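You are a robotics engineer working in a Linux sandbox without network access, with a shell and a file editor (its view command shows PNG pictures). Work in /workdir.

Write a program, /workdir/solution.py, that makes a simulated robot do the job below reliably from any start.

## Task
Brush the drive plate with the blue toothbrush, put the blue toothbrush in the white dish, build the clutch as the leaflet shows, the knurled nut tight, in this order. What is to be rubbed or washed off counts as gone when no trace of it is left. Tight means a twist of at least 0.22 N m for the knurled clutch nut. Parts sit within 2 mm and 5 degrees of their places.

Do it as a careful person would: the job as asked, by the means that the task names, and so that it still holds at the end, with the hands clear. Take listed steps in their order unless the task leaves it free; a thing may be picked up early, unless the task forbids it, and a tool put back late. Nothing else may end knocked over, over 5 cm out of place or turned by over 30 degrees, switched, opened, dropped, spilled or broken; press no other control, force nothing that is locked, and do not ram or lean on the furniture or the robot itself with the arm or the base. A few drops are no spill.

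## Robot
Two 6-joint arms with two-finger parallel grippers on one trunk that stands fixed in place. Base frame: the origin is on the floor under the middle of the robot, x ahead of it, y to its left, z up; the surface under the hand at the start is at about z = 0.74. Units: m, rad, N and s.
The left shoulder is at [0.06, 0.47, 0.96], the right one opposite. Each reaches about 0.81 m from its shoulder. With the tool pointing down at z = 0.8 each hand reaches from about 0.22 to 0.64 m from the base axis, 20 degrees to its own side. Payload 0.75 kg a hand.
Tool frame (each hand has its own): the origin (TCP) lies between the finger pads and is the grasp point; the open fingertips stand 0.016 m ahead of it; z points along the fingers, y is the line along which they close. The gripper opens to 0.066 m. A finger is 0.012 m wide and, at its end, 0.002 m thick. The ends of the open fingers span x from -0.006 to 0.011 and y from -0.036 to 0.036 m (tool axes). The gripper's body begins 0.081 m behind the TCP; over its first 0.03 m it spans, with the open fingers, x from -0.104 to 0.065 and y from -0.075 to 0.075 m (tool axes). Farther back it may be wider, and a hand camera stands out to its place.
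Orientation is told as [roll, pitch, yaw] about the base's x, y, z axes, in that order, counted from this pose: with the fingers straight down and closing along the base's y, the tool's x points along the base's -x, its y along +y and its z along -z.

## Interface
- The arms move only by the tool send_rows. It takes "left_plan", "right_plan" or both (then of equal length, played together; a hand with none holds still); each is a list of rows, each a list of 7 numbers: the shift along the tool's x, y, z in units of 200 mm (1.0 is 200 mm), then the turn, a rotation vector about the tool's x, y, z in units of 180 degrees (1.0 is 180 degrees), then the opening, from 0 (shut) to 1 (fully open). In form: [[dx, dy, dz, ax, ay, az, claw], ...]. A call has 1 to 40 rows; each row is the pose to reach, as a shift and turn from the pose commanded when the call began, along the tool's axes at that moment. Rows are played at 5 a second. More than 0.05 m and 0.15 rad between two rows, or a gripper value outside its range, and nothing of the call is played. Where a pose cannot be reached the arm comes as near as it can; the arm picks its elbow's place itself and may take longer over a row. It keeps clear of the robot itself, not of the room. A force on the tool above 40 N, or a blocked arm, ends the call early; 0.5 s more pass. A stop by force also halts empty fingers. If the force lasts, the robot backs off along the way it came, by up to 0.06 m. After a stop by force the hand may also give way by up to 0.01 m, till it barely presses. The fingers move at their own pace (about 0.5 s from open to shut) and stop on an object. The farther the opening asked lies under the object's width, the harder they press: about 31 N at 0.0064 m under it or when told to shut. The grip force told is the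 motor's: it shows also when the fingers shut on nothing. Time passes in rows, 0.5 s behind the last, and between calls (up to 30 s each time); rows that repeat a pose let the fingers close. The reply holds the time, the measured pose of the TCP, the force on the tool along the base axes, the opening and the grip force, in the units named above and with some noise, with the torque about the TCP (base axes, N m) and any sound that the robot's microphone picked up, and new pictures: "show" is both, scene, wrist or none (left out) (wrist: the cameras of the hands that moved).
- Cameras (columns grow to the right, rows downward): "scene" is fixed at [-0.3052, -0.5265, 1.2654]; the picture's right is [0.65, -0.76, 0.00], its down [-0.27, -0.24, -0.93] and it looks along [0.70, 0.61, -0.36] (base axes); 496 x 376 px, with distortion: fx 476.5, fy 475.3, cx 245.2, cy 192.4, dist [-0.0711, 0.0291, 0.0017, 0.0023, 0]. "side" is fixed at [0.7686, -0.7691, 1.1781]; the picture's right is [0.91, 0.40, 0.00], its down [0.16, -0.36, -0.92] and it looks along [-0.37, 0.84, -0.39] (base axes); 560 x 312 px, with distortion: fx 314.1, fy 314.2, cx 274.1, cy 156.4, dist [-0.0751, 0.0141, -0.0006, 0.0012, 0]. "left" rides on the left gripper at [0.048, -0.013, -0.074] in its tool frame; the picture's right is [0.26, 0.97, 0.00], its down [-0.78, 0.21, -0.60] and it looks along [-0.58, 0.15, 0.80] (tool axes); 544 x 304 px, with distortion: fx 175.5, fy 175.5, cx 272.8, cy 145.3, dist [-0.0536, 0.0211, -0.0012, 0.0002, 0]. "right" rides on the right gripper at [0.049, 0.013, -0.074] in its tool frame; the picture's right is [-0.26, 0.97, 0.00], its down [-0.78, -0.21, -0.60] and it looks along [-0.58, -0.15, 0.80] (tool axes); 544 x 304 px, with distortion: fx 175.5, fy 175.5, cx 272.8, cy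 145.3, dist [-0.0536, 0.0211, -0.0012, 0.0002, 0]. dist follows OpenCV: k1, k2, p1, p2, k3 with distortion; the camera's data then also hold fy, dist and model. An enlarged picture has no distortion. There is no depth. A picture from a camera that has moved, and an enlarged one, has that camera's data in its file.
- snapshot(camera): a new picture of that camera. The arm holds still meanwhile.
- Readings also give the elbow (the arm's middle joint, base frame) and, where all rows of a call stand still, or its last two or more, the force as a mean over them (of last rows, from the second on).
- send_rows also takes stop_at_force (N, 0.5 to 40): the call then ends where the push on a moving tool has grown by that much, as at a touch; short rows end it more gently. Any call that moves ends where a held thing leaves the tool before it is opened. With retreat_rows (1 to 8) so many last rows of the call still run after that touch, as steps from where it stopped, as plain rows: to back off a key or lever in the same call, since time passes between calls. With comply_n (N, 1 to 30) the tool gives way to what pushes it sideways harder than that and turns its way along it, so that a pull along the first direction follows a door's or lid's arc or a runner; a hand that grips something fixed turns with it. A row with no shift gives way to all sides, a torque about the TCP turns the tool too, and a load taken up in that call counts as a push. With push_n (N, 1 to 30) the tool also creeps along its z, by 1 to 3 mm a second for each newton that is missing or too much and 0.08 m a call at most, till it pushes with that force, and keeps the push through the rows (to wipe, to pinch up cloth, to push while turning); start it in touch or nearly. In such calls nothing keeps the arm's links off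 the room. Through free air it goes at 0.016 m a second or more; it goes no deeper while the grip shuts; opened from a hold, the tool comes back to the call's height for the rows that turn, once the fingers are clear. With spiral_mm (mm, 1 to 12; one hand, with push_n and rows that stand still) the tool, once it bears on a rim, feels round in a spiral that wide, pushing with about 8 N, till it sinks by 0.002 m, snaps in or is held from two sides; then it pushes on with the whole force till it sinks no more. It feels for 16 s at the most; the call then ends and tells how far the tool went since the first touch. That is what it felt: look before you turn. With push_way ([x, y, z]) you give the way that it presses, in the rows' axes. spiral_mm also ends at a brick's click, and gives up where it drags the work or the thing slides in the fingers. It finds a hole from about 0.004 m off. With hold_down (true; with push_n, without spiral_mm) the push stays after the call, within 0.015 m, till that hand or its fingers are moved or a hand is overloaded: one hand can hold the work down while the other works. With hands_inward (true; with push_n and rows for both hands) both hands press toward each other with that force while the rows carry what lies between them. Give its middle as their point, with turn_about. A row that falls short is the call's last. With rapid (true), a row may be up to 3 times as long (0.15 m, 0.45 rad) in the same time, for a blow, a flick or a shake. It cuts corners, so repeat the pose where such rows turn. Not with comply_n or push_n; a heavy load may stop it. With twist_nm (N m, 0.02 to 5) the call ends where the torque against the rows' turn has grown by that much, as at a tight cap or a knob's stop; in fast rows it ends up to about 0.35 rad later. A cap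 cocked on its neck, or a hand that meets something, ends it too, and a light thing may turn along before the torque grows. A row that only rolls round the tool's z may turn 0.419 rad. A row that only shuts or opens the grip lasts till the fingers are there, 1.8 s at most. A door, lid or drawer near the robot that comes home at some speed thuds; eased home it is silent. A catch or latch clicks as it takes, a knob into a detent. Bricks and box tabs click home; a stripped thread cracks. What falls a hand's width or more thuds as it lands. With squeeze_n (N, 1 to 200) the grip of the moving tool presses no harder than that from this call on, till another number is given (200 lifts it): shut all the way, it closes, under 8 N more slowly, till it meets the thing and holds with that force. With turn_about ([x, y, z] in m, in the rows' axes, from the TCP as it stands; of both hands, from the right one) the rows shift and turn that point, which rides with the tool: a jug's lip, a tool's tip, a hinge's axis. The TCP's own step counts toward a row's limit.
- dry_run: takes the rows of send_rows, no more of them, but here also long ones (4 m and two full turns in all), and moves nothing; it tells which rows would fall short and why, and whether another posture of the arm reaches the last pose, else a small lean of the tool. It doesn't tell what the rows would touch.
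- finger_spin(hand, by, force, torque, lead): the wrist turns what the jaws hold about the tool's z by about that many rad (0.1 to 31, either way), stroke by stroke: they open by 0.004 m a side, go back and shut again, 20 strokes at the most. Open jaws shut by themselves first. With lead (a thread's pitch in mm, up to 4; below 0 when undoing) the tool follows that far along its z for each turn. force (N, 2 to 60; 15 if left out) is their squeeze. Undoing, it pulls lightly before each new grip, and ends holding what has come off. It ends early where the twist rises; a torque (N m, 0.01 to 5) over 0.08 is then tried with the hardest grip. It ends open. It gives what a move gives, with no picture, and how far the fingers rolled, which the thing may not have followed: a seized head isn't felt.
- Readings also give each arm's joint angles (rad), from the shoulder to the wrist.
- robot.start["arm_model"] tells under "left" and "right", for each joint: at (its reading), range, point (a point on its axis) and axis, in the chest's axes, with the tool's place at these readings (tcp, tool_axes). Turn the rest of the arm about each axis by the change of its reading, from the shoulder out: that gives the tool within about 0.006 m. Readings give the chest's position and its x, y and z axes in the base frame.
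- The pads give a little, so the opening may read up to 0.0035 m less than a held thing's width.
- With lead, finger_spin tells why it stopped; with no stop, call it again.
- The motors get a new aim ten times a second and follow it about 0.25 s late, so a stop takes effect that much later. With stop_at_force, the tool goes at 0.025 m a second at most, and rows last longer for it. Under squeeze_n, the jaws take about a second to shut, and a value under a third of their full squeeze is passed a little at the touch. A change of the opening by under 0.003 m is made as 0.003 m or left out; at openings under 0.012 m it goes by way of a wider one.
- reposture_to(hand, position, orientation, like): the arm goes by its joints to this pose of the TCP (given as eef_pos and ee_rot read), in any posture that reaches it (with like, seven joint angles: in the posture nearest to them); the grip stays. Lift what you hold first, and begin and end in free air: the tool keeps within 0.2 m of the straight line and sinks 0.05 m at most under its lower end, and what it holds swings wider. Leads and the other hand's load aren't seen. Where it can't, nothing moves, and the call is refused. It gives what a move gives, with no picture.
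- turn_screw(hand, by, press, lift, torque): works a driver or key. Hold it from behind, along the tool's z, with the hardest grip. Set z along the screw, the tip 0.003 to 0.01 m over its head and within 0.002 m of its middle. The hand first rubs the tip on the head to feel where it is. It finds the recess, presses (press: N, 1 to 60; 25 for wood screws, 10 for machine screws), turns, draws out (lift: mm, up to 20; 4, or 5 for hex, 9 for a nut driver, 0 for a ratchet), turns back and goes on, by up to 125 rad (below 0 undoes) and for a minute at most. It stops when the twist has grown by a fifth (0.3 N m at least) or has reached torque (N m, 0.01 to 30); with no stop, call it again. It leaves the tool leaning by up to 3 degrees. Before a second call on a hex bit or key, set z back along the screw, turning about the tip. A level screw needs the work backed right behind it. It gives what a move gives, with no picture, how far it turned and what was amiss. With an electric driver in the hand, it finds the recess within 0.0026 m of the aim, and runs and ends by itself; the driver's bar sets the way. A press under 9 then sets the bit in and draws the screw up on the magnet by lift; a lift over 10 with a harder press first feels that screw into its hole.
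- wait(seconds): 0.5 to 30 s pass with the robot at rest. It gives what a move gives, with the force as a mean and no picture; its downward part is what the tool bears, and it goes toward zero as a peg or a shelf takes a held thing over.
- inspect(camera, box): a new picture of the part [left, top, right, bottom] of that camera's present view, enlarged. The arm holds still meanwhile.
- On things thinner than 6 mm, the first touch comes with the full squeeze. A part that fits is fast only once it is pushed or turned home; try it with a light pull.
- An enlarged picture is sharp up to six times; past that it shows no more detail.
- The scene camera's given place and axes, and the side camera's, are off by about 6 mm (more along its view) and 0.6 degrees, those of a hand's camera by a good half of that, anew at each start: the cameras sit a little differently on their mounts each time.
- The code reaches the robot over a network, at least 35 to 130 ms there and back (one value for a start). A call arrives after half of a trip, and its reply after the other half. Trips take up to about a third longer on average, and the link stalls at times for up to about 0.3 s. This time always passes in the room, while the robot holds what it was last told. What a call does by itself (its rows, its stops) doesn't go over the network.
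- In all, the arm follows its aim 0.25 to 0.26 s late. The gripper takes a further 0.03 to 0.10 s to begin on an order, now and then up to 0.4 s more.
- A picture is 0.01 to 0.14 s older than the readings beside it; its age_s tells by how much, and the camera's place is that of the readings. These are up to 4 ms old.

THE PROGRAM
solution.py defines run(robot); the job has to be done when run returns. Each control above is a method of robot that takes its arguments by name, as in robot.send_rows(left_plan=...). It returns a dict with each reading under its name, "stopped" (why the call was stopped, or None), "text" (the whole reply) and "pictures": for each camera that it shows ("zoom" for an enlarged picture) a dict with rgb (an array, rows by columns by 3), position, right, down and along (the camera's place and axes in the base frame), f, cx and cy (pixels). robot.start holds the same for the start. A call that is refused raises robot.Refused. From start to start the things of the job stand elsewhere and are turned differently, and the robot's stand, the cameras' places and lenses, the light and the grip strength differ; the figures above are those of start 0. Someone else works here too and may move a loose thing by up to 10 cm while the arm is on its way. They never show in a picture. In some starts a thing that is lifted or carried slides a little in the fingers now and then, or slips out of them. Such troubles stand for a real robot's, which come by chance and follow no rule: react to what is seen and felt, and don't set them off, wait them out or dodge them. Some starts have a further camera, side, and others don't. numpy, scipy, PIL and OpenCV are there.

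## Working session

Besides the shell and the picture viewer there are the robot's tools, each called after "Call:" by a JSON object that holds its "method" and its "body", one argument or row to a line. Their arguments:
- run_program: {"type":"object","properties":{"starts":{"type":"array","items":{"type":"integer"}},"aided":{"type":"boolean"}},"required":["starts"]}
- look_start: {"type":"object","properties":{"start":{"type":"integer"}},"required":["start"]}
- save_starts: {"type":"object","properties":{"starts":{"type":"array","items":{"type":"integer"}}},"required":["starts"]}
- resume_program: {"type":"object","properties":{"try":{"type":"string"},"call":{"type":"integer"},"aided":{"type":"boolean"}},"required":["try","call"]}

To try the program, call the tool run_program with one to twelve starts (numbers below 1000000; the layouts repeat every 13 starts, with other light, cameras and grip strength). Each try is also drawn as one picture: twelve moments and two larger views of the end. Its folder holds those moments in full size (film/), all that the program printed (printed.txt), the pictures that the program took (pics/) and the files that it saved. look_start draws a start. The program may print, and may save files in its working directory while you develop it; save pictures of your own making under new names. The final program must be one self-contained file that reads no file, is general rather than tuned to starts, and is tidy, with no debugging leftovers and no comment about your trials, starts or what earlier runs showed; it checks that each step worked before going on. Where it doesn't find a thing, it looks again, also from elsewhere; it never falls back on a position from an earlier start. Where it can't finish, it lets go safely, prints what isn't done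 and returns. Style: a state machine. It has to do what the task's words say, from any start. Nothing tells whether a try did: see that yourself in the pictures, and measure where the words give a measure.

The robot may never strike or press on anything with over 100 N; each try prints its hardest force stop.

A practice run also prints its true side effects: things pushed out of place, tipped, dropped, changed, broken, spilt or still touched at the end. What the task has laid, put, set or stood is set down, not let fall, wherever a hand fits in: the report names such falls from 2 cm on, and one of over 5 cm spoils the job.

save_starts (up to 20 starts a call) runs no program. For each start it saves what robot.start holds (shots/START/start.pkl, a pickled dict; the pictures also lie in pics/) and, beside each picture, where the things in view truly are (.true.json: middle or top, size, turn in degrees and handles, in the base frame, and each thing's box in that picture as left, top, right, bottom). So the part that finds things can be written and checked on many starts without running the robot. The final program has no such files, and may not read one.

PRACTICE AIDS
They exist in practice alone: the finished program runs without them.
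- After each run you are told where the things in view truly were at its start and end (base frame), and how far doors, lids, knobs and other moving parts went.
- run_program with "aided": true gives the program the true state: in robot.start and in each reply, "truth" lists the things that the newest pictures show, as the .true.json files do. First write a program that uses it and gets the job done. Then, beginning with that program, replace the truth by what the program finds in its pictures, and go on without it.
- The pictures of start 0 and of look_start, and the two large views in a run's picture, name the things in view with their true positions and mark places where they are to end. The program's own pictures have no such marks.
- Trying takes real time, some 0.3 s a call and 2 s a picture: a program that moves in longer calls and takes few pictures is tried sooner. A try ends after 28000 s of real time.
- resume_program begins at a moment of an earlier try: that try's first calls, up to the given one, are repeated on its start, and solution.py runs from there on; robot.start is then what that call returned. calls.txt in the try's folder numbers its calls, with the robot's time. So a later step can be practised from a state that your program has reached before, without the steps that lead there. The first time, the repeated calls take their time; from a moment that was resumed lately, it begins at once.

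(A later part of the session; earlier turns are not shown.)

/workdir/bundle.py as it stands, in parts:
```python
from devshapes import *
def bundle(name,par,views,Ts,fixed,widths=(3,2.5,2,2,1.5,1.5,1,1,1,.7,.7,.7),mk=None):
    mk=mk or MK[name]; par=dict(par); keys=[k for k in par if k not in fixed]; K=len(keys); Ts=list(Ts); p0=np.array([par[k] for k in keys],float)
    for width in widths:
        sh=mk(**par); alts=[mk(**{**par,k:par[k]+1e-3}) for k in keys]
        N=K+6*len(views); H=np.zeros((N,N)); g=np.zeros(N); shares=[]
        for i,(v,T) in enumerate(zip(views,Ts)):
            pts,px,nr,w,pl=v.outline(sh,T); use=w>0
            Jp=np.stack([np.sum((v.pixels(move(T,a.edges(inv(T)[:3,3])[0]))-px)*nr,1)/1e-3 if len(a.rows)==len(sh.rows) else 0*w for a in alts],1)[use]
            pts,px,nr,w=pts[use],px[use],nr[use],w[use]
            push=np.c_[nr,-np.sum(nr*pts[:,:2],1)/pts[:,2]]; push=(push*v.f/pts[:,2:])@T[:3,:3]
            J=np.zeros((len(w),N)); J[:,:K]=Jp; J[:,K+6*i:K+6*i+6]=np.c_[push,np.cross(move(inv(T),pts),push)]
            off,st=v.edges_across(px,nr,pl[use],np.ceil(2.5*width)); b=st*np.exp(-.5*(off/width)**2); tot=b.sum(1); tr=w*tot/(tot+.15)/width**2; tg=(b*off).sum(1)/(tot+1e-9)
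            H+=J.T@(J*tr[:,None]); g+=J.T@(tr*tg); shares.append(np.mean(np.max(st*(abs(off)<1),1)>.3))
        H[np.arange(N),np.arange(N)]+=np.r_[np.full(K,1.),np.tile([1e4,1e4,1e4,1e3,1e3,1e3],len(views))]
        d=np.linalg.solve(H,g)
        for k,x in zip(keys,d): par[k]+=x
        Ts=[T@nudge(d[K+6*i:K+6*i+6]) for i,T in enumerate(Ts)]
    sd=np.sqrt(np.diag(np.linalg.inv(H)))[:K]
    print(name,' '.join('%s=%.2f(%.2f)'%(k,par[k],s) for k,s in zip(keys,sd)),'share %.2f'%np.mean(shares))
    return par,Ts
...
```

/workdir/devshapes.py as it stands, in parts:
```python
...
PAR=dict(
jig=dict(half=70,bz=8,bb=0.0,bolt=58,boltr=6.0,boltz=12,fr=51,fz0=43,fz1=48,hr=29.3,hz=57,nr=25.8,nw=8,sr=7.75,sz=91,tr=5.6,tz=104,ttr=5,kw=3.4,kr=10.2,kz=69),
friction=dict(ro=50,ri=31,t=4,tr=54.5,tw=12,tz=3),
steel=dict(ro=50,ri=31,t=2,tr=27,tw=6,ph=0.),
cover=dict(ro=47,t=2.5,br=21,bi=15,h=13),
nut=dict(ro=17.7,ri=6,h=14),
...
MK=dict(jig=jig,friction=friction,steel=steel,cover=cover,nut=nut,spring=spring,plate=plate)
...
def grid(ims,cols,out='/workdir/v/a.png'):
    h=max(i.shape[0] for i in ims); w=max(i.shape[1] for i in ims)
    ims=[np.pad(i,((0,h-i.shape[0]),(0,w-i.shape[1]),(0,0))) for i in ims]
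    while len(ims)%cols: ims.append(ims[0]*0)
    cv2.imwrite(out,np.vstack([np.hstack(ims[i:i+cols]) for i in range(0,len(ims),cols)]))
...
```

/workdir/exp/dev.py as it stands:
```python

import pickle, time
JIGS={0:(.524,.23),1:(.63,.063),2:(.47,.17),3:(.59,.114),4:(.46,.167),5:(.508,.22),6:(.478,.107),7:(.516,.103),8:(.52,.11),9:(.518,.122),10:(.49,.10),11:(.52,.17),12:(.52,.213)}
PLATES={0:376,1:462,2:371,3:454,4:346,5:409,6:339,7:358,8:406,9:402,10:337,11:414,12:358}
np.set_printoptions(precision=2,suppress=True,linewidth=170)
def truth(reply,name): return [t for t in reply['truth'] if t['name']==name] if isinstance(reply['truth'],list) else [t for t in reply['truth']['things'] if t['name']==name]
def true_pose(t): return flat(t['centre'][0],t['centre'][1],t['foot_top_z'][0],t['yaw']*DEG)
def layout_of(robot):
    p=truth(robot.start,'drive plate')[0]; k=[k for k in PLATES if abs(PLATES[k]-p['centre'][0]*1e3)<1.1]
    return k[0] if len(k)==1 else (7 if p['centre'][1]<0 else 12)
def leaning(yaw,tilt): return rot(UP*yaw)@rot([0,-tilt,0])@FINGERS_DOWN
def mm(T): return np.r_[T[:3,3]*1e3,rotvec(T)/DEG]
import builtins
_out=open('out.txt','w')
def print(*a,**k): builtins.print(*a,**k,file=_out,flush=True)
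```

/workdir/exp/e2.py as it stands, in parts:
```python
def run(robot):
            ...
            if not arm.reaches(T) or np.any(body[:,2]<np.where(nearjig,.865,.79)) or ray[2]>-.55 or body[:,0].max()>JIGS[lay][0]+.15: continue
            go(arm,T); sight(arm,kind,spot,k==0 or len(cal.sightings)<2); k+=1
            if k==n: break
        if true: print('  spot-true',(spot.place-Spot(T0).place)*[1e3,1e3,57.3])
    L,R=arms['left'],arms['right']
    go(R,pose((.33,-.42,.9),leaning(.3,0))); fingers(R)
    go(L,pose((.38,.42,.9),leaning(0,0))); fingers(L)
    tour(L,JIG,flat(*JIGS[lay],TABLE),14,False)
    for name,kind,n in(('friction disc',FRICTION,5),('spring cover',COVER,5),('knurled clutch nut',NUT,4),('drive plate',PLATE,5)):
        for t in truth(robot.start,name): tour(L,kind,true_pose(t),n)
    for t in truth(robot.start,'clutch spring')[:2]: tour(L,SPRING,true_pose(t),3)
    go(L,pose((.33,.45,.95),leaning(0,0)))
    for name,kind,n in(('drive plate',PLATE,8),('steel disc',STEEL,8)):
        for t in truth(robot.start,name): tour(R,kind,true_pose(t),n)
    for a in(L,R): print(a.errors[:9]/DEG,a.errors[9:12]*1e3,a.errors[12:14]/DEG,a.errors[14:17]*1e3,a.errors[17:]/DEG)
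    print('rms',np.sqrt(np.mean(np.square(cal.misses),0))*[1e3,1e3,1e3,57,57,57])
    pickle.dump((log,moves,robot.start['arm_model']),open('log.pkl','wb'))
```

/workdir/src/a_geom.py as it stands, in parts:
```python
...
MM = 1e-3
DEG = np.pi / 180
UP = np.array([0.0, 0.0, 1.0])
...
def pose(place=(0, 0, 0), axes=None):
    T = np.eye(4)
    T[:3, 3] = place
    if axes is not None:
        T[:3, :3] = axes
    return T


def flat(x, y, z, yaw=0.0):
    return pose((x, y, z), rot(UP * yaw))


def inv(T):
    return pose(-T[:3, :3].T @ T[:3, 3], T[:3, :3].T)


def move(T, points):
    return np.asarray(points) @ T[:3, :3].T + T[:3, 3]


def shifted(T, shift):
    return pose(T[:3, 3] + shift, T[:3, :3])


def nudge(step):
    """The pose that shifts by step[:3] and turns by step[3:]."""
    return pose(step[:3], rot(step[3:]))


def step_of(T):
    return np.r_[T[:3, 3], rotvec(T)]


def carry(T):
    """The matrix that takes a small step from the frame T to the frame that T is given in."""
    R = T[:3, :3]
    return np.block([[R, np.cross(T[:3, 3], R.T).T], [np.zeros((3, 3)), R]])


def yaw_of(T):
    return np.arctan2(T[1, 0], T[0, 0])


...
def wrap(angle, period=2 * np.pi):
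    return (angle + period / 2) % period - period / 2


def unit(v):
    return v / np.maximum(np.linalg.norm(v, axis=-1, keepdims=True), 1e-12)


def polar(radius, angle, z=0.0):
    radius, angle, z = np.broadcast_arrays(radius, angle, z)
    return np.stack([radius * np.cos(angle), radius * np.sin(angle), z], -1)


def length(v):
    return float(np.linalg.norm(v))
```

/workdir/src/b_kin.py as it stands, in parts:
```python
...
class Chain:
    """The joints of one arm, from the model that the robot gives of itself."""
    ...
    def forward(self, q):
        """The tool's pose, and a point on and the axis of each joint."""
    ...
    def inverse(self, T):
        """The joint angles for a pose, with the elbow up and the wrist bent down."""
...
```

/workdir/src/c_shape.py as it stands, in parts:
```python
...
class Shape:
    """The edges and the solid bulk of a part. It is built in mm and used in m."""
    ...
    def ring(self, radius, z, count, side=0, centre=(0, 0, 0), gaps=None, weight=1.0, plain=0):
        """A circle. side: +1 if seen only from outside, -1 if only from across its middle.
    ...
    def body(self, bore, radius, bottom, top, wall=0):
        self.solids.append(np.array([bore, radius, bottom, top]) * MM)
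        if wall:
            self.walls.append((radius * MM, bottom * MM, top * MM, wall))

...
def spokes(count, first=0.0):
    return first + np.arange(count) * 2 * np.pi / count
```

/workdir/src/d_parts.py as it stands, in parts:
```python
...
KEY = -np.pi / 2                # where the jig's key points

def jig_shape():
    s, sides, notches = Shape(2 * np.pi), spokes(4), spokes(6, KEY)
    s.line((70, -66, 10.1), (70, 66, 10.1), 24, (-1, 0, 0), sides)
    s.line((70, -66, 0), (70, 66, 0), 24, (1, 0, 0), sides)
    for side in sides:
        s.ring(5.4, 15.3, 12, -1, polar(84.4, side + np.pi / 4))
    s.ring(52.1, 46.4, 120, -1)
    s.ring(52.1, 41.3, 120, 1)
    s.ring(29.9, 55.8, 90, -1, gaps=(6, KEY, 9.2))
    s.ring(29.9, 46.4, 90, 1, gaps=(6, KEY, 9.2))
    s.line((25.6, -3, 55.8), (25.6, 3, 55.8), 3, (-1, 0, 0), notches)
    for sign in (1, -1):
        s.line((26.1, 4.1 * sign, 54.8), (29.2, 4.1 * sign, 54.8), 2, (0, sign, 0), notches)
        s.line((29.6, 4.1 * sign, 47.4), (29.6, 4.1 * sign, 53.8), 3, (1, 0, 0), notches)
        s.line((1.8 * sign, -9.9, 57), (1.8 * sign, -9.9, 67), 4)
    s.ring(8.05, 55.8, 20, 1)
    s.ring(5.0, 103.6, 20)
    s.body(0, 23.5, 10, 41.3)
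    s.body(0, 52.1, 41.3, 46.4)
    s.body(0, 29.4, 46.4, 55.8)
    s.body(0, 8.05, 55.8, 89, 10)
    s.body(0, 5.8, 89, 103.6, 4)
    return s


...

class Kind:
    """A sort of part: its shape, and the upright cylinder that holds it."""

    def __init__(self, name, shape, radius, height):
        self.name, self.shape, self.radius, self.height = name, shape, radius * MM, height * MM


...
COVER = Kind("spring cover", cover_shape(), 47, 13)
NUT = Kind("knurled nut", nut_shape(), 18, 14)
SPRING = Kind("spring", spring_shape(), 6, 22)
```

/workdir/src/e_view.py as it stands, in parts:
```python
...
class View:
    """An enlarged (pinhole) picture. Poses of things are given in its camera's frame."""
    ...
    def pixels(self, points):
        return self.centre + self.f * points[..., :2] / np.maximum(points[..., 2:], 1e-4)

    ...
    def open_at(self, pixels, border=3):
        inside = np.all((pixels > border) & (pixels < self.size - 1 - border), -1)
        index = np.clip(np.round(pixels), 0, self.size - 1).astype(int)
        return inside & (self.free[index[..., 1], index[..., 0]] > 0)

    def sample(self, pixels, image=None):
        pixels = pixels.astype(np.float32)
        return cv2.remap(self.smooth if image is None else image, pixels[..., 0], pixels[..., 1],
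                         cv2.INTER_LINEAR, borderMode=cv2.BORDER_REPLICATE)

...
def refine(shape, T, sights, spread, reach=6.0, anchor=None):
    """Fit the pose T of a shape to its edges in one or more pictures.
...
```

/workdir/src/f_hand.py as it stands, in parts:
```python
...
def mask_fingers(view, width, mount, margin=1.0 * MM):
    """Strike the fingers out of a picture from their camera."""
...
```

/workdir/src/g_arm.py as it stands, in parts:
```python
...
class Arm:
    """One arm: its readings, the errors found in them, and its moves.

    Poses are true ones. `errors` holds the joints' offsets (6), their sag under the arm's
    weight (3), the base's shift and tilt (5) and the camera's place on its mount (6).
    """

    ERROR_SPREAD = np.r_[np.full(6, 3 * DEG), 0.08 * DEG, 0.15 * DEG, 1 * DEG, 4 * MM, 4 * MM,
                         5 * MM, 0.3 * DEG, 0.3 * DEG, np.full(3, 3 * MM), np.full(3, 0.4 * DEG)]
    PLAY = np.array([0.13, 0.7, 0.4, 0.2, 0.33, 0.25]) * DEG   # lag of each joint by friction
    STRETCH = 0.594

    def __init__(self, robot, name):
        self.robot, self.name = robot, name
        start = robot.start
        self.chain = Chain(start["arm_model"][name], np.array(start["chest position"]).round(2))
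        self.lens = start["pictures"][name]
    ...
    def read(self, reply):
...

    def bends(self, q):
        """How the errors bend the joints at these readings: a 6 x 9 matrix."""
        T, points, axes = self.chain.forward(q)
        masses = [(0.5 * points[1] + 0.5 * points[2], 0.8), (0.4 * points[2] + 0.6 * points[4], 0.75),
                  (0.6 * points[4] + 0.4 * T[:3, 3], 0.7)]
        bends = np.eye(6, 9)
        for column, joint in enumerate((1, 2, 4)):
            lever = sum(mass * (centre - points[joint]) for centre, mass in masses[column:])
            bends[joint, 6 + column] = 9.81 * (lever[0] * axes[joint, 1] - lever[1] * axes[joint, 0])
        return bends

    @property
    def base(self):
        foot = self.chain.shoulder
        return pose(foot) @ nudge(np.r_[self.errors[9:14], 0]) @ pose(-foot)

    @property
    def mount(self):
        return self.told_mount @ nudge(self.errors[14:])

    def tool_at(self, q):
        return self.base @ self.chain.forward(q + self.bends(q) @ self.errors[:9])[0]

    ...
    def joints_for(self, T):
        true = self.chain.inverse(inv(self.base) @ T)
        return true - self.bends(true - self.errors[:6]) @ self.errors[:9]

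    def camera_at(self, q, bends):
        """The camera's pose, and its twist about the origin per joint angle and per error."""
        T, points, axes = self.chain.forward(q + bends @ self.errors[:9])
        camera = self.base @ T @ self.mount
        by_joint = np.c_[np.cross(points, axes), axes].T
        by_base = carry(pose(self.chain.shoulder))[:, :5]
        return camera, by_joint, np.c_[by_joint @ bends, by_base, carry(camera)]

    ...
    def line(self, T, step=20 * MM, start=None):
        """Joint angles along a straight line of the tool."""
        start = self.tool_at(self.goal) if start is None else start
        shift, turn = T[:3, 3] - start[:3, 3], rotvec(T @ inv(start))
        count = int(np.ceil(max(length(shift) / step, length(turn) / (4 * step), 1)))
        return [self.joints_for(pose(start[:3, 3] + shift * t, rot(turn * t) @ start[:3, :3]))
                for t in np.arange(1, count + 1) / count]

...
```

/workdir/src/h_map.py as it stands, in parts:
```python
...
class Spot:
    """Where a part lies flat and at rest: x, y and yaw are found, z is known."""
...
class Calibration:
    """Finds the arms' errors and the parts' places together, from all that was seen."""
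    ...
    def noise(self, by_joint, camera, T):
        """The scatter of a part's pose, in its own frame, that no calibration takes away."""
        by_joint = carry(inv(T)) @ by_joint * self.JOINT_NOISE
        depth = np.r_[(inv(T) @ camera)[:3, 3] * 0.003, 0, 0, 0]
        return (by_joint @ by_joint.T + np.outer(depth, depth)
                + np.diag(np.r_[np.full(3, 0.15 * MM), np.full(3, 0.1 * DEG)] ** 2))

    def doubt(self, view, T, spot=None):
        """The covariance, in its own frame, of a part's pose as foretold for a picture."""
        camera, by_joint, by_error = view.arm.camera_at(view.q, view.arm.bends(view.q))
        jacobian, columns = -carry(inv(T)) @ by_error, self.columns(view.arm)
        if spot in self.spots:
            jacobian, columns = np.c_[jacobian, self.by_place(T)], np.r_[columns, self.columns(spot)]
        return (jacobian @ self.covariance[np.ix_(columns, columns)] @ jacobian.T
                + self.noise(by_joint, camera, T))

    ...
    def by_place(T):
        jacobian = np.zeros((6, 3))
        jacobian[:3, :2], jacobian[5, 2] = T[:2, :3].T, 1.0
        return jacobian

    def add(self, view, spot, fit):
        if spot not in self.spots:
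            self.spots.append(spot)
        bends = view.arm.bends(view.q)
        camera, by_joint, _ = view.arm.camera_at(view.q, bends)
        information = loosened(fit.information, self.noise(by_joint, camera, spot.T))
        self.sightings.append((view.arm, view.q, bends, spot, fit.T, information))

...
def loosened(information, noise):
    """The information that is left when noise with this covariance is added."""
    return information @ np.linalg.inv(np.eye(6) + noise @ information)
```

```bash
cd /workdir; cat > data.py <<'E'
from bundle import *
import pickle,inspect
np.set_printoptions(precision=2,suppress=True,linewidth=170)
RUNS=['011_start2','012_start0','012_start10','012_start20']
def view_of(e):
    t=e['told']; v=View(dict(rgb=e['rgb'],f=e['f'],cx=e['c'][0],cy=e['c'][1],position=t[:3,3],right=t[:3,0],down=t[:3,1],along=t[:3,2])); v.q=e['q']; return v
def load(runs=RUNS):
    out=[]
    for r in runs:
        log,moves,model=pickle.load(open(f'runs/{r}/log.pkl','rb')); mount={}
        for e in log:
            e['run']=r; e['model']=model[e['hand']]
            if e['tag']=='fingers': mount[e['hand']]=inv(e['T'])
            e['M']=mount[e['hand']]; out.append(e)
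    return out
def views(E):
    vs=[view_of(e) for e in E]
    for v,e in zip(vs,E): mask_fingers(v,e['width'],e['M'])
    return vs
def orthophoto(v,T,z,half,res):
    g=np.arange(-half,half,res); X,Y=np.meshgrid(g,-g); px=v.pixels(move(T,np.stack([X,Y,X*0+z],-1)*MM))
    im=v.sample(px,v.rgb.astype(np.float32)); im[~v.open_at(px)]=np.nan; return im
E
cat > p2.py <<'E'
from data import *
L=load(); E=[e for e in L if e['tag']=='drive plate' and e['share']>.5]; vs=views(E); Ts=[e['T'] for e in E]; print(len(E))
def mk(ro,z1,tr,ti,tw,tz,hr,ix,iy,ir,bi,h,**k):
    s=Shape(2*np.pi)
    s.ring(ro,z1,128,gaps=(8,np.pi/8,19),plain=1)
    for i,a in enumerate(spokes(8,np.pi/8)):
        tabs=[a+k['t%d'%i]/58]
        s.line((tr,1-tw/2,tz),(tr,tw/2-1,tz),4,(-1,0,0),tabs); s.line((ti,1-tw/2,tz),(ti,tw/2-1,tz),4,turns=tabs,plain=1)
        for sign in(1,-1): s.line((ti+1,sign*tw/2,tz),(tr-.5,sign*tw/2,tz),3,(0,-sign,0),tabs)
    for i,a in enumerate(spokes(7)): s.ring(hr,z1,20,0,polar(k['r%d'%i],a+k['a%d'%i]/37.5),plain=-1)
    s.ring(ir,z1,12,0,(ix,iy,0),plain=-1); s.ring(bi,h,30,plain=-1,gaps=(1,0,7)); s.body(bi,13,z1,h); return s
par=dict(ro=56.08,z1=6.2,tr=60.3,ti=54.5,tw=13.4,tz=7.3,hr=6.16,ix=-49.1,iy=0,ir=2.3,bi=9.4,h=34.)
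for i in range(8): par['t%d'%i]=-1.
for i in range(7): par['r%d'%i]=37.5; par['a%d'%i]=0.
par,Ts=bundle('plate',par,vs,Ts,['ro','z1','a0'],mk=mk,widths=(3,2.5,2,2,1.5,1.5,1,1,1,.7,.7))
pickle.dump((par,Ts),open('fit4.pkl','wb'))
ims=[]
for z,half,res in((6.2,66,.2),(par['h'],20,.0606)):
    O=np.array([orthophoto(v,T,z,half,res) for v,T in zip(vs,Ts)]); O=O/np.nanmean(O,axis=(1,2,3),keepdims=True)*110
    ims.append(np.nan_to_num(np.nanmedian(O,0)).clip(0,255).astype(np.uint8)[:660,:660,::-1].copy())
grid(ims,2)
E
time python3 p2.py 2>&1 | grep -v Warn
```

```text
44
plate tr=60.43(0.02) ti=54.51(0.01) tw=13.47(0.03) tz=7.07(0.02) hr=6.13(0.01) ix=-49.13(0.03) iy=-0.40(0.04) ir=2.41(0.02) bi=9.47(0.01) h=34.10(0.04) t0=-2.21(0.05) t1=-2.09(0.05) t2=-2.05(0.05) t3=-2.04(0.05) t4=-2.08(0.05) t5=-2.13(0.05) t6=-2.13(0.05) t7=-2.22(0.05) r0=37.66(0.02) r1=37.47(0.02) a1=-0.07(0.03) r2=37.44(0.02) a2=0.04(0.03) r3=37.48(0.02) a3=0.19(0.03) r4=37.47(0.02) a4=0.10(0.03) r5=37.53(0.02) a5=0.14(0.03) r6=37.78(0.02) a6=0.04(0.03) share 0.79
real	0m14.793s
user	0m17.327s
sys	0m1.902s
```

View /workdir/v/a.png

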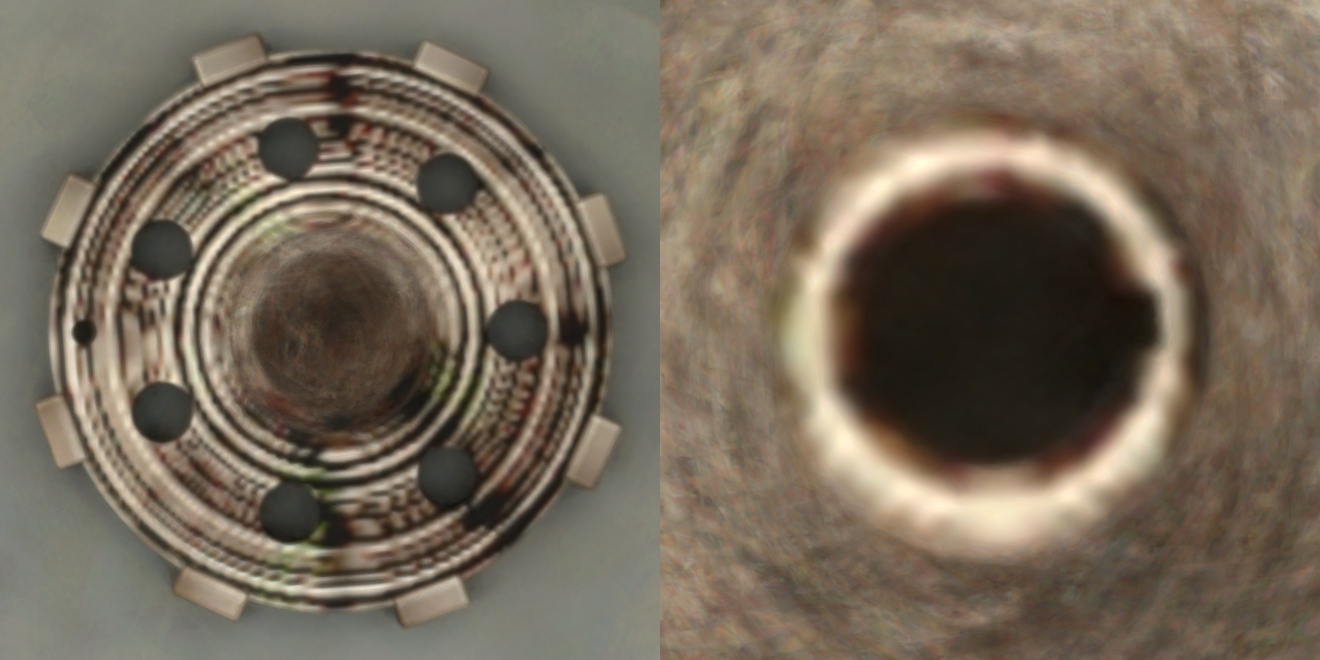

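```bash
cd /workdir; cat > p3.py <<'E'
from data import *
from scipy.optimize import least_squares
import sys
L=load(); par,Ts=pickle.load(open('fit4.pkl','rb'))
for e,T in zip([e for e in L if e['tag']=='drive plate' and e['share']>.5],Ts): e['T']=T
K=['jig','friction disc','spring cover','knurled nut','drive plate','steel disc','spring']
E=[e for e in L if e['tag'] in K and e['share']>.5]
groups=sorted({(e['run'],e['hand']) for e in E}); ch={g:Chain([e for e in E if (e['run'],e['hand'])==g][0]['model'],np.array([0,0,.96])) for g in groups}
class A: pass
for e in E:
    g=(e['run'],e['hand']); a=A(); a.chain=ch[g]; e['B']=Arm.bends(a,e['q']); e['g']=groups.index(g)
    T,P,Ax=ch[g].forward(e['q']); cm=T[:3,3]*.4+P[4]*.6+T[:3,:3]@np.array([-.01,0,0]); e['tau']=np.array([np.cross(cm-P[j],[0,0,-7.])@Ax[j] for j in(3,4,5)])
    e['key']=(e['run'],e['tag'],None if e['true'] is None else tuple(e['true'][:2,3]))
keys=sorted({e['key'] for e in E},key=str)
def solve(feat,label,show=False):
    nf=feat(E[0])[0].shape[1]; NA=nf+12; N=len(groups)*NA+3*len(keys)+2*len(K); x=np.zeros(N); o=len(groups)*NA; ok=o+3*len(keys)
    sd=np.r_[np.tile(np.r_[feat(E[0])[1],.01,.01,.01,.01,.01,.01,[.003]*3,[.007]*3],len(groups)),np.tile([1,1,1],len(keys)),np.tile([.03,.003],len(K))]; sd[ok+1]=1e-5; x0=x.copy()
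    for i,k in enumerate(keys):
        e=[e for e in E if e['key']==k][0]; p=Spot(e['told']@e['T'] if k[2] is None else e['true']).place; x[o+3*i:o+3*i+3]=p
        if k[2] is not None: sd[o+3*i:o+3*i+2]=.0004
        elif 1: x[o+3*i+2]=0; sd[o+3*i+2]=1e-4
    x0=x.copy()
    for it in range(7):
        H=np.diag(sd**-2.); g=H@(x0-x); R=[]
        for e in E:
            c=ch[groups[e['g']]]; p=x[e['g']*NA:(e['g']+1)*NA]; W=feat(e)[0]; T,P,Ax=c.forward(e['q']+W@p[:nf]); foot=c.shoulder
            cam=pose(foot)@nudge(p[nf:nf+6])@pose(-foot)@T@e['mount']@nudge(p[nf+6:]); Jq=np.c_[np.cross(P,Ax),Ax].T
            i=keys.index(e['key']); k=K.index(e['tag']); s,dz=x[ok+2*k:ok+2*k+2]; pl=x[o+3*i:o+3*i+3]
            Tw=flat(pl[0],pl[1],(.74 if e['true'] is None else e['true'][2,3])+dz,pl[2]); Z=pose(e['T'][:3,3]*(1+s),e['T'][:3,:3]); D=inv(cam@Z)@Tw
            if e['tag'] in('spring','spring cover','knurled nut'): D=flat(0,0,0,-yaw_of(D))@D
            m=step_of(D); C=carry(inv(Tw)); info=carry(flat(0,0,0,yaw_of(inv(cam@Z)@Tw@inv(D))))
            info=info.T@e['info']@info
            J=np.zeros((6,N)); J[:,e['g']*NA:(e['g']+1)*NA]=-C@np.c_[Jq@W,carry(pose(foot)),carry(cam)]; J[:,o+3*i:o+3*i+3]=Calibration.by_place(Tw)
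            J[:3,ok+2*k]=-e['T'][:3,:3].T@e['T'][:3,3] if 0 else (inv(Tw)@cam)[:3,3]; J[2,ok+2*k+1]=1
            Lm=loosened(info,Calibration.noise(Calibration,Jq,cam,Tw)); w=1/np.sqrt(1+m@Lm@m/16)
            H+=w*J.T@Lm@J; g-=w*J.T@Lm@m; u=unit(np.r_[(Tw[:3,3]-foot)[:2],0]); B=np.array([u,np.cross(UP,u),UP])@Tw[:3,:3]
            R.append(np.r_[B@m[:3]*1e3,B@m[3:]/DEG,m@Lm@m])
        x+=np.linalg.solve(H,g)
    R=np.array(R); big=np.array([e['tag'] in('jig','friction disc','steel disc','spring cover','drive plate') for e in E])
    print(label,'rms rad,tan,z',np.sqrt(np.mean(R[big,:6]**2,0)),'chi',R[:,6].mean().round(2))
    if show:
        for gi,g in enumerate(groups): p=x[gi*NA:(gi+1)*NA]; print(g[0][4:],g[1][0],p[:nf]/DEG,'b',p[nf:nf+3]*1e3,p[nf+3:nf+6]/DEG,'m-f',(p[nf+6:nf+9]-step_of(inv([e for e in E if e['g']==gi][0]['mount'])@[e for e in E if e['g']==gi][0]['M'])[:3])*1e3)
        for k,n in enumerate(K): print(n,'scale %.4f dz %.2f'%(x[ok+2*k],x[ok+2*k+1]*1e3),np.sqrt(np.mean(R[[e['tag']==n for e in E],:6]**2,0)))
        print('yaw',[(k[1][:5],round(wrap(x[o+3*i+2]-x0[o+3*i+2])/DEG,1)) for i,k in enumerate(keys) if k[1] in('drive plate','steel disc','friction disc')])
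        print('jig',[(k[0],x[o+3*i:o+3*i+2]*1e3) for i,k in enumerate(keys) if k[1]=='jig'])
    return R
I=np.eye(6); d3=[3*DEG]*6
solve(lambda e:(I,d3),'offsets')
solve(lambda e:(e['B'],d3+[.1*DEG,.2*DEG,1*DEG]),'sag')
solve(lambda e:(np.c_[e['B'],np.diag(e['side'])],d3+[.1*DEG,.2*DEG,1*DEG]+[.3*DEG]*6),'sag+side')
solve(lambda e:(np.c_[e['B'],I[:,3:]*np.tanh(e['tau']/[.05,.05,.02])],d3+[.1*DEG,.2*DEG,1*DEG]+[.3*DEG]*3),'sag+play')
solve(lambda e:(np.c_[e['B'],np.diag(e['q']-[0,.5,1.2,0,1.2,0])],d3+[.1*DEG,.2*DEG,1*DEG]+[.5*DEG]*6),'sag+gain')
solve(lambda e:(np.c_[e['B'],np.diag(e['side']),I[:,3:]*np.tanh(e['tau']/[.05,.05,.02])],d3+[.1*DEG,.2*DEG,1*DEG]+[.3*DEG]*9),'all',True)
E
time python3 p3.py
```

```text
offsets rms rad,tan,z [0.39 0.29 0.45 0.31 0.3  0.13] chi 2.79
sag rms rad,tan,z [0.38 0.29 0.45 0.31 0.3  0.13] chi 2.74
sag+side rms rad,tan,z [0.38 0.29 0.43 0.31 0.29 0.13] chi 2.68
sag+play rms rad,tan,z [0.38 0.29 0.45 0.31 0.29 0.13] chi 2.73
sag+gain rms rad,tan,z [0.37 0.29 0.44 0.31 0.29 0.13] chi 2.64
all rms rad,tan,z [0.38 0.29 0.43 0.31 0.29 0.13] chi 2.67
start2 l [-0.81  0.16 -0.3   2.77  0.95 -1.76 -0.01  0.03 -0.41 -0.   -0.01 -0.01  0.01 -0.01  0.01  0.    0.02 -0.06] b [ 1.64  2.05 -0.32] [-0.15 -0.01  0.03] m-f [ 0.29  0.8  -1.03]
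start2 r [ 0.69  0.82 -0.48 -2.26  0.9  -1.26 -0.01  0.01  0.68 -0.02  0.02 -0.   -0.04 -0.01 -0.01 -0.02  0.02  0.01] b [-0.46  0.35  2.31] [-0.18 -0.64  0.03] m-f [-0.06  0.65  0.46]
start0 l [-0.68 -0.58  0.03  2.35 -0.35 -0.41 -0.02  0.06 -0.36 -0.    0.   -0.01  0.   -0.02 -0.01  0.01  0.01 -0.02] b [0.29 1.81 0.8 ] [-0.17  0.66  0.02] m-f [ 0.46  0.41 -1.28]
start0 r [-0.62 -0.34  0.12  2.31  0.53  1.4  -0.02 -0.    0.15  0.01 -0.    0.    0.01  0.01  0.01 -0.05  0.01 -0.03] b [ 2.03 -1.91 -2.44] [-0.16  0.11 -0.02] m-f [ 1.25  1.5  -2.78]
start10 l [-0.02  0.13  0.03 -0.04 -0.66 -1.27 -0.01  0.03 -0.17  0.01 -0.01  0.05  0.03  0.1   0.04  0.02  0.03 -0.03] b [-1.56 -0.29  0.49] [-0.01 -0.19  0.  ] m-f [ 0.05 -0.01 -0.69]
start10 r [ 0.15  0.55 -0.72 -0.83 -0.11 -6.53  0.03  0.02  0.57  0.02  0.01 -0.01 -0.01  0.    0.03 -0.03 -0.02 -0.04] b [-4.06  0.54 -2.87] [ 0.33 -0.66  0.01] m-f [-0.24  1.77 -1.93]
start20 l [ 1.21 -0.7   0.29 -4.62  0.89  0.17 -0.01  0.02 -0.26 -0.02  0.01 -0.04 -0.07 -0.01  0.   -0.07 -0.08  0.02] b [ 3.34 -5.9   0.83] [ 0.42  0.56 -0.04] m-f [ 0.45  0.69 -0.67]
start20 r [ 1.64 -0.2  -0.03 -5.21 -0.72  4.99  0.03  0.05  0.06 -0.   -0.   -0.   -0.01  0.01 -0.05  0.    0.    0.03] b [-2.46  4.57 -3.48] [-0.04 -0.33  0.06] m-f [-1.17  1.01 -1.88]
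jig scale -0.0141 dz -0.00 [0.59 0.46 0.68 0.18 0.23 0.2 ]
friction disc scale -0.0099 dz -0.61 [0.19 0.19 0.26 0.44 0.33 0.1 ]
spring cover scale -0.0063 dz -0.39 [0.23 0.15 0.3  0.14 0.18 0.  ]
knurled nut scale -0.0141 dz 1.18 [0.28 0.18 0.34 0.43 0.28 0.  ]
drive plate scale 0.0119 dz 0.42 [0.31 0.23 0.32 0.41 0.41 0.08]
steel disc scale 0.0002 dz 0.57 [0.21 0.13 0.22 0.11 0.16 0.07]
spring scale -0.0392 dz 1.12 [0.36 0.16 0.38 0.21 0.4  0.  ]
yaw [('drive', np.float64(-4.1)), ('frict', np.float64(0.3)), ('frict', np.float64(0.2)), ('steel', np.float64(-0.0)), ('drive', np.float64(-4.7)), ('frict', np.float64(-0.3)), ('frict', np.float64(-0.3)), ('steel', np.float64(-0.5)), ('drive', np.float64(-3.9)), ('frict', np.float64(0.1)), ('frict', np.float64(-0.2)), ('steel', np.float64(-0.3)), ('drive', np.float64(-4.3)), ('frict', np.float64(0.1)), ('frict', np.float64(0.4)), ('steel', np.float64(-0.2))]
jig [('011_start2', array([469.49, 170.25])), ('012_start0', array([520.12, 220.05])), ('012_start10', array([470.09, 120.33])), ('012_start20', array([520.57, 119.6 ]))]
real	0m5.783s
user	0m5.653s
sys	0m0.208s
```

```bash
cd /workdir; python3 - <<'E'
s=open('p3.py').read()
s=s[:s.index("I=np.eye(6); d3")]
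s=s.replace("            m=step_of(D);","            e['pred']=inv(cam)@shifted(Tw,-UP*dz)@flat(0,0,0,-yaw_of(inv(cam@Z)@Tw@inv(D)))\n            m=step_of(D);")
s+='''
I=np.eye(6); d3=[3*DEG]*6
def plate(ro,z1,tr,ti,tw,tz,tp,hp,hr,ip,iph,ir,bi,h):
    s=Shape(2*np.pi); tabs=spokes(8,np.pi/8+tp/58)
    s.ring(ro,z1,128,gaps=(8,.35,17),plain=1)
    s.line((tr,1-tw/2,tz),(tr,tw/2-1,tz),4,(-1,0,0),tabs); s.line((ti,1-tw/2,tz),(ti,tw/2-1,tz),4,turns=tabs,plain=1)
    for sign in(1,-1): s.line((ti+1,sign*tw/2,tz),(tr-.5,sign*tw/2,tz),3,(0,-sign,0),tabs)
    for a in spokes(7): s.ring(hr,z1,20,0,polar(hp,a),plain=-1)
    s.ring(ir,z1,12,0,polar(ip,np.pi+iph/48),plain=-1); s.ring(bi,h,30,plain=-1,gaps=(1,0,7)); s.body(bi,13,z1,h); return s
P=dict(PAR); P['jig']=pickle.load(open('fit3.pkl','rb'))[0]; R2=pickle.load(open('fit2.pkl','rb'))
for n in('friction','steel','cover'): P[n]=R2[n][0]
P['plate']=dict(ro=56.08,z1=6.2,tr=60.4,ti=54.5,tw=13.4,tz=7.1,tp=-2.1,hp=37.55,hr=6.13,ip=49.1,iph=.4,ir=2.4,bi=9.45,h=34.1); MK['plate']=plate
for n,s in dict(jig=.986,friction=.99,plate=1.012,cover=.994).items(): P[n]={k:v*s for k,v in P[n].items()}
N={'jig':'jig','friction disc':'friction','spring cover':'cover','knurled nut':'nut','drive plate':'plate','steel disc':'steel','spring':'spring'}
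for rep in range(2):
    solve(lambda e:(I,d3),'offsets')
    for tag,n in N.items():
        EE=[e for e in E if e['tag']==tag]; vs=views(EE)
        P[n],_=bundle(n,P[n],vs,[e['pred'] for e in EE],dict(jig=['bb','sz','kz'],steel=['ph']).get(n,[]),widths=(2,1.5,1.5,1,1,.7,.7),tight=True)
        sh=MK[n](**P[n])
        for e,v in zip(EE,vs):
            f=refine(sh,e['pred'],[(v,np.eye(4),[])],[.003]*3+[.02]*3,4); e['T'],e['info']=f.T,f.information
solve(lambda e:(I,d3),'offsets',True)
pickle.dump(P,open('fit5.pkl','wb')); pickle.dump([e['pred'] for e in E],open('pred.pkl','wb'))
'''
open('p3.py','w').write(s)
s=open('bundle.py').read()
s=s.replace("mk=None):","mk=None,tight=False):").replace("Ts=list(Ts); p0","Ts=list(Ts); T0=list(Ts); p0")
s=s.replace("        d=np.linalg.solve(H,g)","""        if tight:
            W=np.tile([1/3e-4**2]*3+[1/.002**2]*3,len(views))*4; H[np.arange(K,N),np.arange(K,N)]+=W; g[K:]-=W*np.concatenate([step_of(inv(a)@b) for a,b in zip(T0,Ts)])
        d=np.linalg.solve(H,g)""").replace("'%s=%.2f(%.2f)'%(k,par[k],s)","'%s=%.2f'%(k,par[k])")
open('bundle.py','w').write(s)
E
time python3 p3.py | tail -27 | cut -c1-260
```

```text
spring ro=5.74 ri=3.87 h=21.77 wr=5.79 share 0.94
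offsets rms rad,tan,z [0.32 0.25 0.36 0.26 0.24 0.08] chi 1.81
jig half=69.15 bz=10.21 bolt=58.94 boltr=5.24 boltz=14.89 fr=51.28 fz0=40.16 fz1=45.80 hr=29.57 hz=54.63 nr=25.39 nw=8.19 sr=7.81 tr=5.86 tz=102.54 ttr=4.93 kw=3.17 kr=10.05 share 0.86
friction ro=49.46 ri=30.80 t=3.45 tr=54.44 tw=11.87 tz=2.63 share 0.94
cover ro=46.76 t=2.18 br=20.72 bi=14.28 h=11.97 share 0.90
nut ro=17.60 ri=6.25 h=14.33 share 0.58
plate ro=56.90 z1=5.96 tr=61.28 ti=55.27 tw=13.78 tz=6.76 tp=-2.20 hp=38.04 hr=6.21 ip=49.85 iph=0.27 ir=2.44 bi=9.80 h=34.08 share 0.79
steel ro=50.11 ri=30.41 t=1.53 tr=26.71 tw=6.22 share 0.92
spring ro=5.73 ri=3.86 h=21.75 wr=5.78 share 0.94
offsets rms rad,tan,z [0.32 0.24 0.36 0.26 0.22 0.08] chi 1.61
start2 l [-0.81  0.17 -0.3   2.77  0.98 -1.75] b [ 1.46  2.13 -0.68] [-0.16 -0.07  0.03] m-f [ 0.29  1.04 -1.04]
start2 r [ 0.57  0.52 -0.29 -2.21  1.06 -1.38] b [-0.19  1.74  1.14] [-0.26 -0.49  0.02] m-f [ 0.01  0.89 -0.15]
start0 l [-0.66 -0.55  0.11  2.36 -0.33 -0.42] b [-0.14  2.1   0.29] [-0.21  0.52  0.02] m-f [ 0.5   0.42 -1.14]
start0 r [-0.63 -0.53 -0.    2.29  0.76  1.46] b [ 1.91 -1.73 -4.48] [-0.07  0.06 -0.02] m-f [ 1.31  1.69 -2.73]
start10 l [ 0.    0.09  0.09 -0.03 -0.71 -1.25] b [-1.6  -0.07  0.25] [-0.02 -0.17 -0.  ] m-f [-0.    0.17 -0.81]
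start10 r [ 0.12  0.78 -0.71 -0.79 -0.02 -6.61] b [-3.58  0.85 -1.77] [ 0.26 -0.44  0.  ] m-f [-0.18  1.28 -2.15]
start20 l [ 1.24 -0.67  0.3  -4.6   0.8   0.19] b [ 2.79 -5.34  0.73] [ 0.38  0.41 -0.05] m-f [0.34 0.53 0.02]
start20 r [ 1.62  0.4  -0.   -5.22 -0.81  5.01] b [-2.91  4.05 -3.05] [ 0.15 -0.44  0.06] m-f [-1.24  0.89 -1.94]
jig scale -0.0007 dz -0.00 [0.49 0.37 0.56 0.18 0.17 0.1 ]
friction disc scale -0.0002 dz -0.05 [0.16 0.17 0.24 0.44 0.34 0.09]
spring cover scale -0.0047 dz 0.85 [0.28 0.18 0.25 0.12 0.13 0.  ]
knurled nut scale -0.0054 dz 0.64 [0.27 0.22 0.31 0.5  0.31 0.  ]
drive plate scale -0.0012 dz 0.23 [0.24 0.16 0.27 0.24 0.24 0.06]
steel disc scale -0.0022 dz 0.55 [0.16 0.13 0.2  0.1  0.12 0.04]
spring scale -0.0036 dz 0.54 [0.15 0.11 0.29 0.14 0.08 0.  ]
yaw [('drive', np.float64(-4.0)), ('frict', np.float64(0.3)), ('frict', np.float64(0.2)), ('steel', np.float64(-0.1)), ('drive', np.float64(-4.6)), ('frict', np.float64(-0.4)), ('frict', np.float64(-0.3)), ('steel', np.float64(-0.6)), ('drive', np.float64(-3.8
jig [('011_start2', array([469.45, 170.24])), ('012_start0', array([520.13, 220.02])), ('012_start10', array([470.18, 120.13])), ('012_start20', array([520.18, 119.62]))]
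real	0m31.746s
user	0m53.809s
sys	0m0.432s
```

```bash
cd /workdir; python3 - <<'E'
s=open('src/d_parts.py').read()
i=s.index("def jig_shape"); j=s.index("class Kind")
s=s[:i]+'''HOLES = polar(38.04, spokes(7, -4.0 * DEG)) * MM        # the spring holes, from the keyway on


def jig_shape():
    s, sides, notches = Shape(2 * np.pi), spokes(4), spokes(6, KEY)
    s.line((69.15, -65, 10.2), (69.15, 65, 10.2), 24, (-1, 0, 0), sides)
    s.line((69.15, -65, 0), (69.15, 65, 0), 24, (1, 0, 0), sides)
    for side in sides:
        s.ring(5.25, 14.9, 12, -1, polar(83.35, side + np.pi / 4))
    s.ring(51.3, 45.8, 120, -1)
    s.ring(51.3, 40.2, 120, 1)
    s.ring(29.55, 54.65, 90, -1, gaps=(6, KEY, 9.2))
    s.ring(29.55, 45.8, 90, 1, gaps=(6, KEY, 9.2))
    s.line((25.4, -3, 54.65), (25.4, 3, 54.65), 3, (-1, 0, 0), notches)
    for sign in (1, -1):
        s.line((25.9, 4.1 * sign, 53.65), (28.9, 4.1 * sign, 53.65), 2, (0, sign, 0), notches)
        s.line((29.25, 4.1 * sign, 46.8), (29.25, 4.1 * sign, 52.6), 3, (1, 0, 0), notches)
        s.line((1.6 * sign, -10, 55.6), (1.6 * sign, -10, 66), 4)
    s.ring(7.85, 54.65, 20, 1)
    s.ring(4.95, 102.5, 20)
    s.body(0, 23.2, 10, 40.2)
    s.body(0, 51.3, 40.2, 45.8)
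    s.body(0, 29.1, 45.8, 54.65)
    s.body(0, 7.85, 54.65, 88.5, 10)
    s.body(0, 5.85, 88.5, 102.5, 4)
    return s


def friction_shape():
    s, tabs = Shape(np.pi / 4), spokes(8)
    s.ring(49.45, 3.45, 128)
    s.ring(30.8, 3.45, 96)
    s.line((54.45, -5, 2.6), (54.45, 5, 2.6), 4, (-1, 0, 0), tabs)
    for sign in (1, -1):
        s.line((50.5, 5.95 * sign, 2.6), (54, 5.95 * sign, 2.6), 2, (0, -sign, 0), tabs)
    s.body(30.8, 49.45, 0, 3.45)
    return s


def steel_shape():
    s, teeth = Shape(np.pi / 3), spokes(6)
    s.ring(50, 2.05, 128)
    s.ring(50, 0.5, 128, 1)
    s.ring(30.35, 2.05, 96, gaps=(6, 0, 8.2))
    s.ring(30.35, 0.5, 96, -1, gaps=(6, 0, 8.2))
    s.line((26.65, -2.6, 2.05), (26.65, 2.6, 2.05), 3, turns=teeth)
    for sign in (1, -1):
        s.line((27.1, 3.1 * sign, 2.05), (29.6, 3.1 * sign, 2.05), 2, (0, -sign, 0), teeth)
    s.body(30.35, 50, 0.5, 2.05)
    return s


def plate_shape():
    s, tabs = Shape(2 * np.pi), spokes(8, 16.3 * DEG)
    s.ring(56.85, 6.15, 128, gaps=(8, tabs[0], 17), plain=1)
    s.line((61.2, -5.9, 6.95), (61.2, 5.9, 6.95), 4, (-1, 0, 0), tabs)
    s.line((55.2, -5.9, 6.95), (55.2, 5.9, 6.95), 4, turns=tabs, plain=1)
    for sign in (1, -1):
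        s.line((56.2, 6.9 * sign, 6.95), (60.7, 6.9 * sign, 6.95), 3, (0, -sign, 0), tabs)
    for hole in HOLES:
        s.ring(6.2, 6.15, 20, 0, hole / MM, plain=-1)
    s.ring(2.45, 6.15, 12, 0, polar(49.8, 176.3 * DEG), plain=-1)
    s.ring(9.8, 34.25, 30, gaps=(1, 0, 7), plain=-1)
    s.body(9.8, 13.5, 6.15, 34.25)
    s.body(9.8, 56.85, 3, 6.15)
    return s


def cover_shape():
    s = Shape()
    s.ring(46.55, 3.0, 128, -1)
    s.ring(46.55, 0.85, 128, 1)
    s.ring(20.6, 12.8, 64)
    s.ring(20.6, 3.0, 64, 1)
    s.ring(14.2, 12.8, 48)
    s.body(14.2, 46.55, 0.85, 3.0)
    s.body(14.2, 20.6, 3.0, 12.8, 3)
    return s


def nut_shape():
    s = Shape()
    s.ring(17.5, 14.5, 80, weight=0.5)
    s.ring(17.5, 0.5, 80, 1, weight=0.5)
    s.ring(6.2, 14.5, 40)
    s.body(6.2, 17.5, 0.5, 14.5, 6)
    return s


def spring_shape():
    s = Shape()
    s.ring(5.72, 22.1, 40, -1)
    s.ring(5.72, 0.5, 40, 1)
    s.ring(3.85, 22.1, 30)
    s.body(3.85, 5.76, 0.5, 22.1, 12)
    return s


'''+s[j:]
open('src/d_parts.py','w').write(s)
# arm: drop sag
s=open('src/g_arm.py').read()
i=s.index("    def bends("); j=s.index("    @property\n    def base")
s=s[:i]+s[j:]
s=s.replace('''`errors` holds the joints' offsets (6), their sag under the arm's
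    weight (3), the base's shift and tilt (5) and the camera's place on its mount (6).''','''`errors` holds the joints' offsets (6), the base's shift and
    tilt (5) and the camera's place on its mount (6).''')
s=s.replace('''np.r_[np.full(6, 3 * DEG), 0.08 * DEG, 0.15 * DEG, 1 * DEG, 4 * MM, 4 * MM,
                         5 * MM, 0.3 * DEG, 0.3 * DEG, np.full(3, 3 * MM), np.full(3, 0.4 * DEG)]''','''np.r_[np.array([1.2, 1, 1, 4, 1.5, 4]) * DEG, np.array([3, 3, 4]) * MM,
                         np.full(2, 0.3 * DEG), np.full(3, 3 * MM), np.full(3, 0.4 * DEG)]''')
s=s.replace("self.errors[9:14]","self.errors[6:11]").replace("self.errors[14:]","self.errors[11:]").replace("q + self.bends(q) @ self.errors[:9]","q + self.errors[:6]")
s=s.replace('''        true = self.chain.inverse(inv(self.base) @ T)
        return true - self.bends(true - self.errors[:6]) @ self.errors[:9]''','''        return self.chain.inverse(inv(self.base) @ T) - self.errors[:6]''')
s=s.replace("def camera_at(self, q, bends):","def camera_at(self, q):").replace("q + bends @ self.errors[:9]","q + self.errors[:6]").replace("by_joint @ bends","by_joint")
open('src/g_arm.py','w').write(s)
s=open('src/h_map.py').read()
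s=s.replace("14:","11:").replace("view.q, view.arm.bends(view.q)","view.q").replace("        bends = view.arm.bends(view.q)\n","").replace("view.q, bends","view.q").replace("q, bends","q")
open('src/h_map.py','w').write(s)
E
cat > a2.py <<'E'
from data import *
for r in RUNS:
    log,moves,model=pickle.load(open(f'runs/{r}/log.pkl','rb'))
    for h in('left','right'):
        M=[m for m in moves if m[0]==h]; ch=Chain(model[h],np.array([0,0,.96]))
        goal,q,side,lag=(np.array([m[i] for m in M]) for i in(1,2,3,4)); total=(goal-q+lag[:,:,0]+lag[:,:,1]*side)/DEG
        err=np.array([(ch.forward(a)[0]-ch.forward(b)[0])[:3,3] for a,b in zip(goal,q)])*1e3
        out=[]
        reach=np.array([length((ch.forward(a)[1][4]-ch.shoulder)[:2]) for a in q])
        for j in range(6):
            X=np.c_[np.ones(len(M)),side[:,j],reach-.45,side[:,j]*(reach-.45)]; c=np.linalg.lstsq(X,total[:,j],rcond=None)[0]; out.append('%s %.2f'%(c.round(2),np.std(total[:,j]-X@c)))
        print(r[4:],h,'err sd',err[3:].std(0),'\n  ',' | '.join(out))
E
python3 a2.py
```

```text
start2 left err sd [1.47 1.44 1.52] 
   [0.02 0.13 0.43 0.22] 0.13 | [-0.46  0.72 -1.55  0.84] 0.23 | [0.05 0.38 0.57 0.05] 0.21 | [-0.33 -0.03  4.21  2.2 ] 0.64 | [-0.17  0.17 -0.83 -0.25] 0.24 | [ 0.07  0.05 -3.88  2.52] 0.54
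start2 right err sd [1.28 1.05 2.35] 
   [-0.    0.07 -0.34  1.42] 0.07 | [-0.55  0.99 -0.81 -0.63] 0.18 | [0.15 0.15 1.51 1.51] 0.44 | [ 0.07  0.29 -2.57 -2.33] 0.37 | [-0.12  0.12 -1.27  1.27] 0.27 | [-0.03 -0.11  0.88  3.18] 0.27
start0 left err sd [1.64 1.77 1.73] 
   [-0.09  0.06  0.81 -0.9 ] 0.15 | [-0.44  0.58 -0.51 -0.6 ] 0.22 | [ 0.13  0.31  2.65 -2.11] 0.31 | [-0.08  0.    2.58  0.01] 0.54 | [-0.25  0.12 -2.18 -1.55] 0.28 | [-0.06  0.07 -1.22 -0.85] 0.44
start0 right err sd [2.11 1.47 1.66] 
   [0.07 0.04 0.45 0.  ] 0.08 | [-0.19  0.73 -0.23 -0.21] 0.29 | [-0.19  0.37  1.17  0.75] 0.52 | [-0.07 -0.4  -0.65  5.17] 0.37 | [ 0.14  0.18 -1.89  0.45] 0.29 | [-0.21 -0.32  1.74  5.1 ] 0.31
start10 left err sd [0.98 1.54 1.5 ] 
   [ 0.03  0.07 -0.18  0.07] 0.12 | [-0.58  0.85 -3.9   2.99] 0.16 | [ 0.04  0.38  2.54 -2.9 ] 0.24 | [ 0.06  0.04  1.92 -0.15] 0.44 | [-0.17  0.24 -1.27 -1.31] 0.23 | [ 0.05  0.15 -1.23 -0.15] 0.31
start10 right err sd [1.25 0.7  1.58] 
   [ 0.04  0.05  0.07 -0.43] 0.05 | [ 0.2   0.2  -0.69 -0.69] 0.18 | [0.21 0.21 0.81 0.81] 0.36 | [-0.38  0.02  0.52  2.03] 0.33 | [-0.19  0.19 -0.61  0.61] 0.28 | [ 0.23  0.04 -0.47  1.9 ] 0.33
start20 left err sd [1.45 1.3  1.34] 
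   [ 0.02  0.12 -0.3   0.05] 0.07 | [-0.5   0.74 -2.62  1.26] 0.15 | [-0.35  0.78  8.58 -7.79] 0.20 | [-0.42 -0.05  4.57  1.68] 0.42 | [-0.23  0.12 -1.27 -0.26] 0.23 | [ 0.39  0.04 -3.35  0.9 ] 0.29
start20 right err sd [1.21 0.87 1.02] 
   [0.   0.04 0.33 0.86] 0.06 | [ 0.25  0.25 -1.19 -1.19] 0.16 | [0.18 0.18 1.71 1.71] 0.26 | [-0.22  0.07 -0.65 -0.82] 0.31 | [-0.13  0.13 -1.14  1.14] 0.21 | [ 0.21  0.05 -0.07  1.47] 0.27
```

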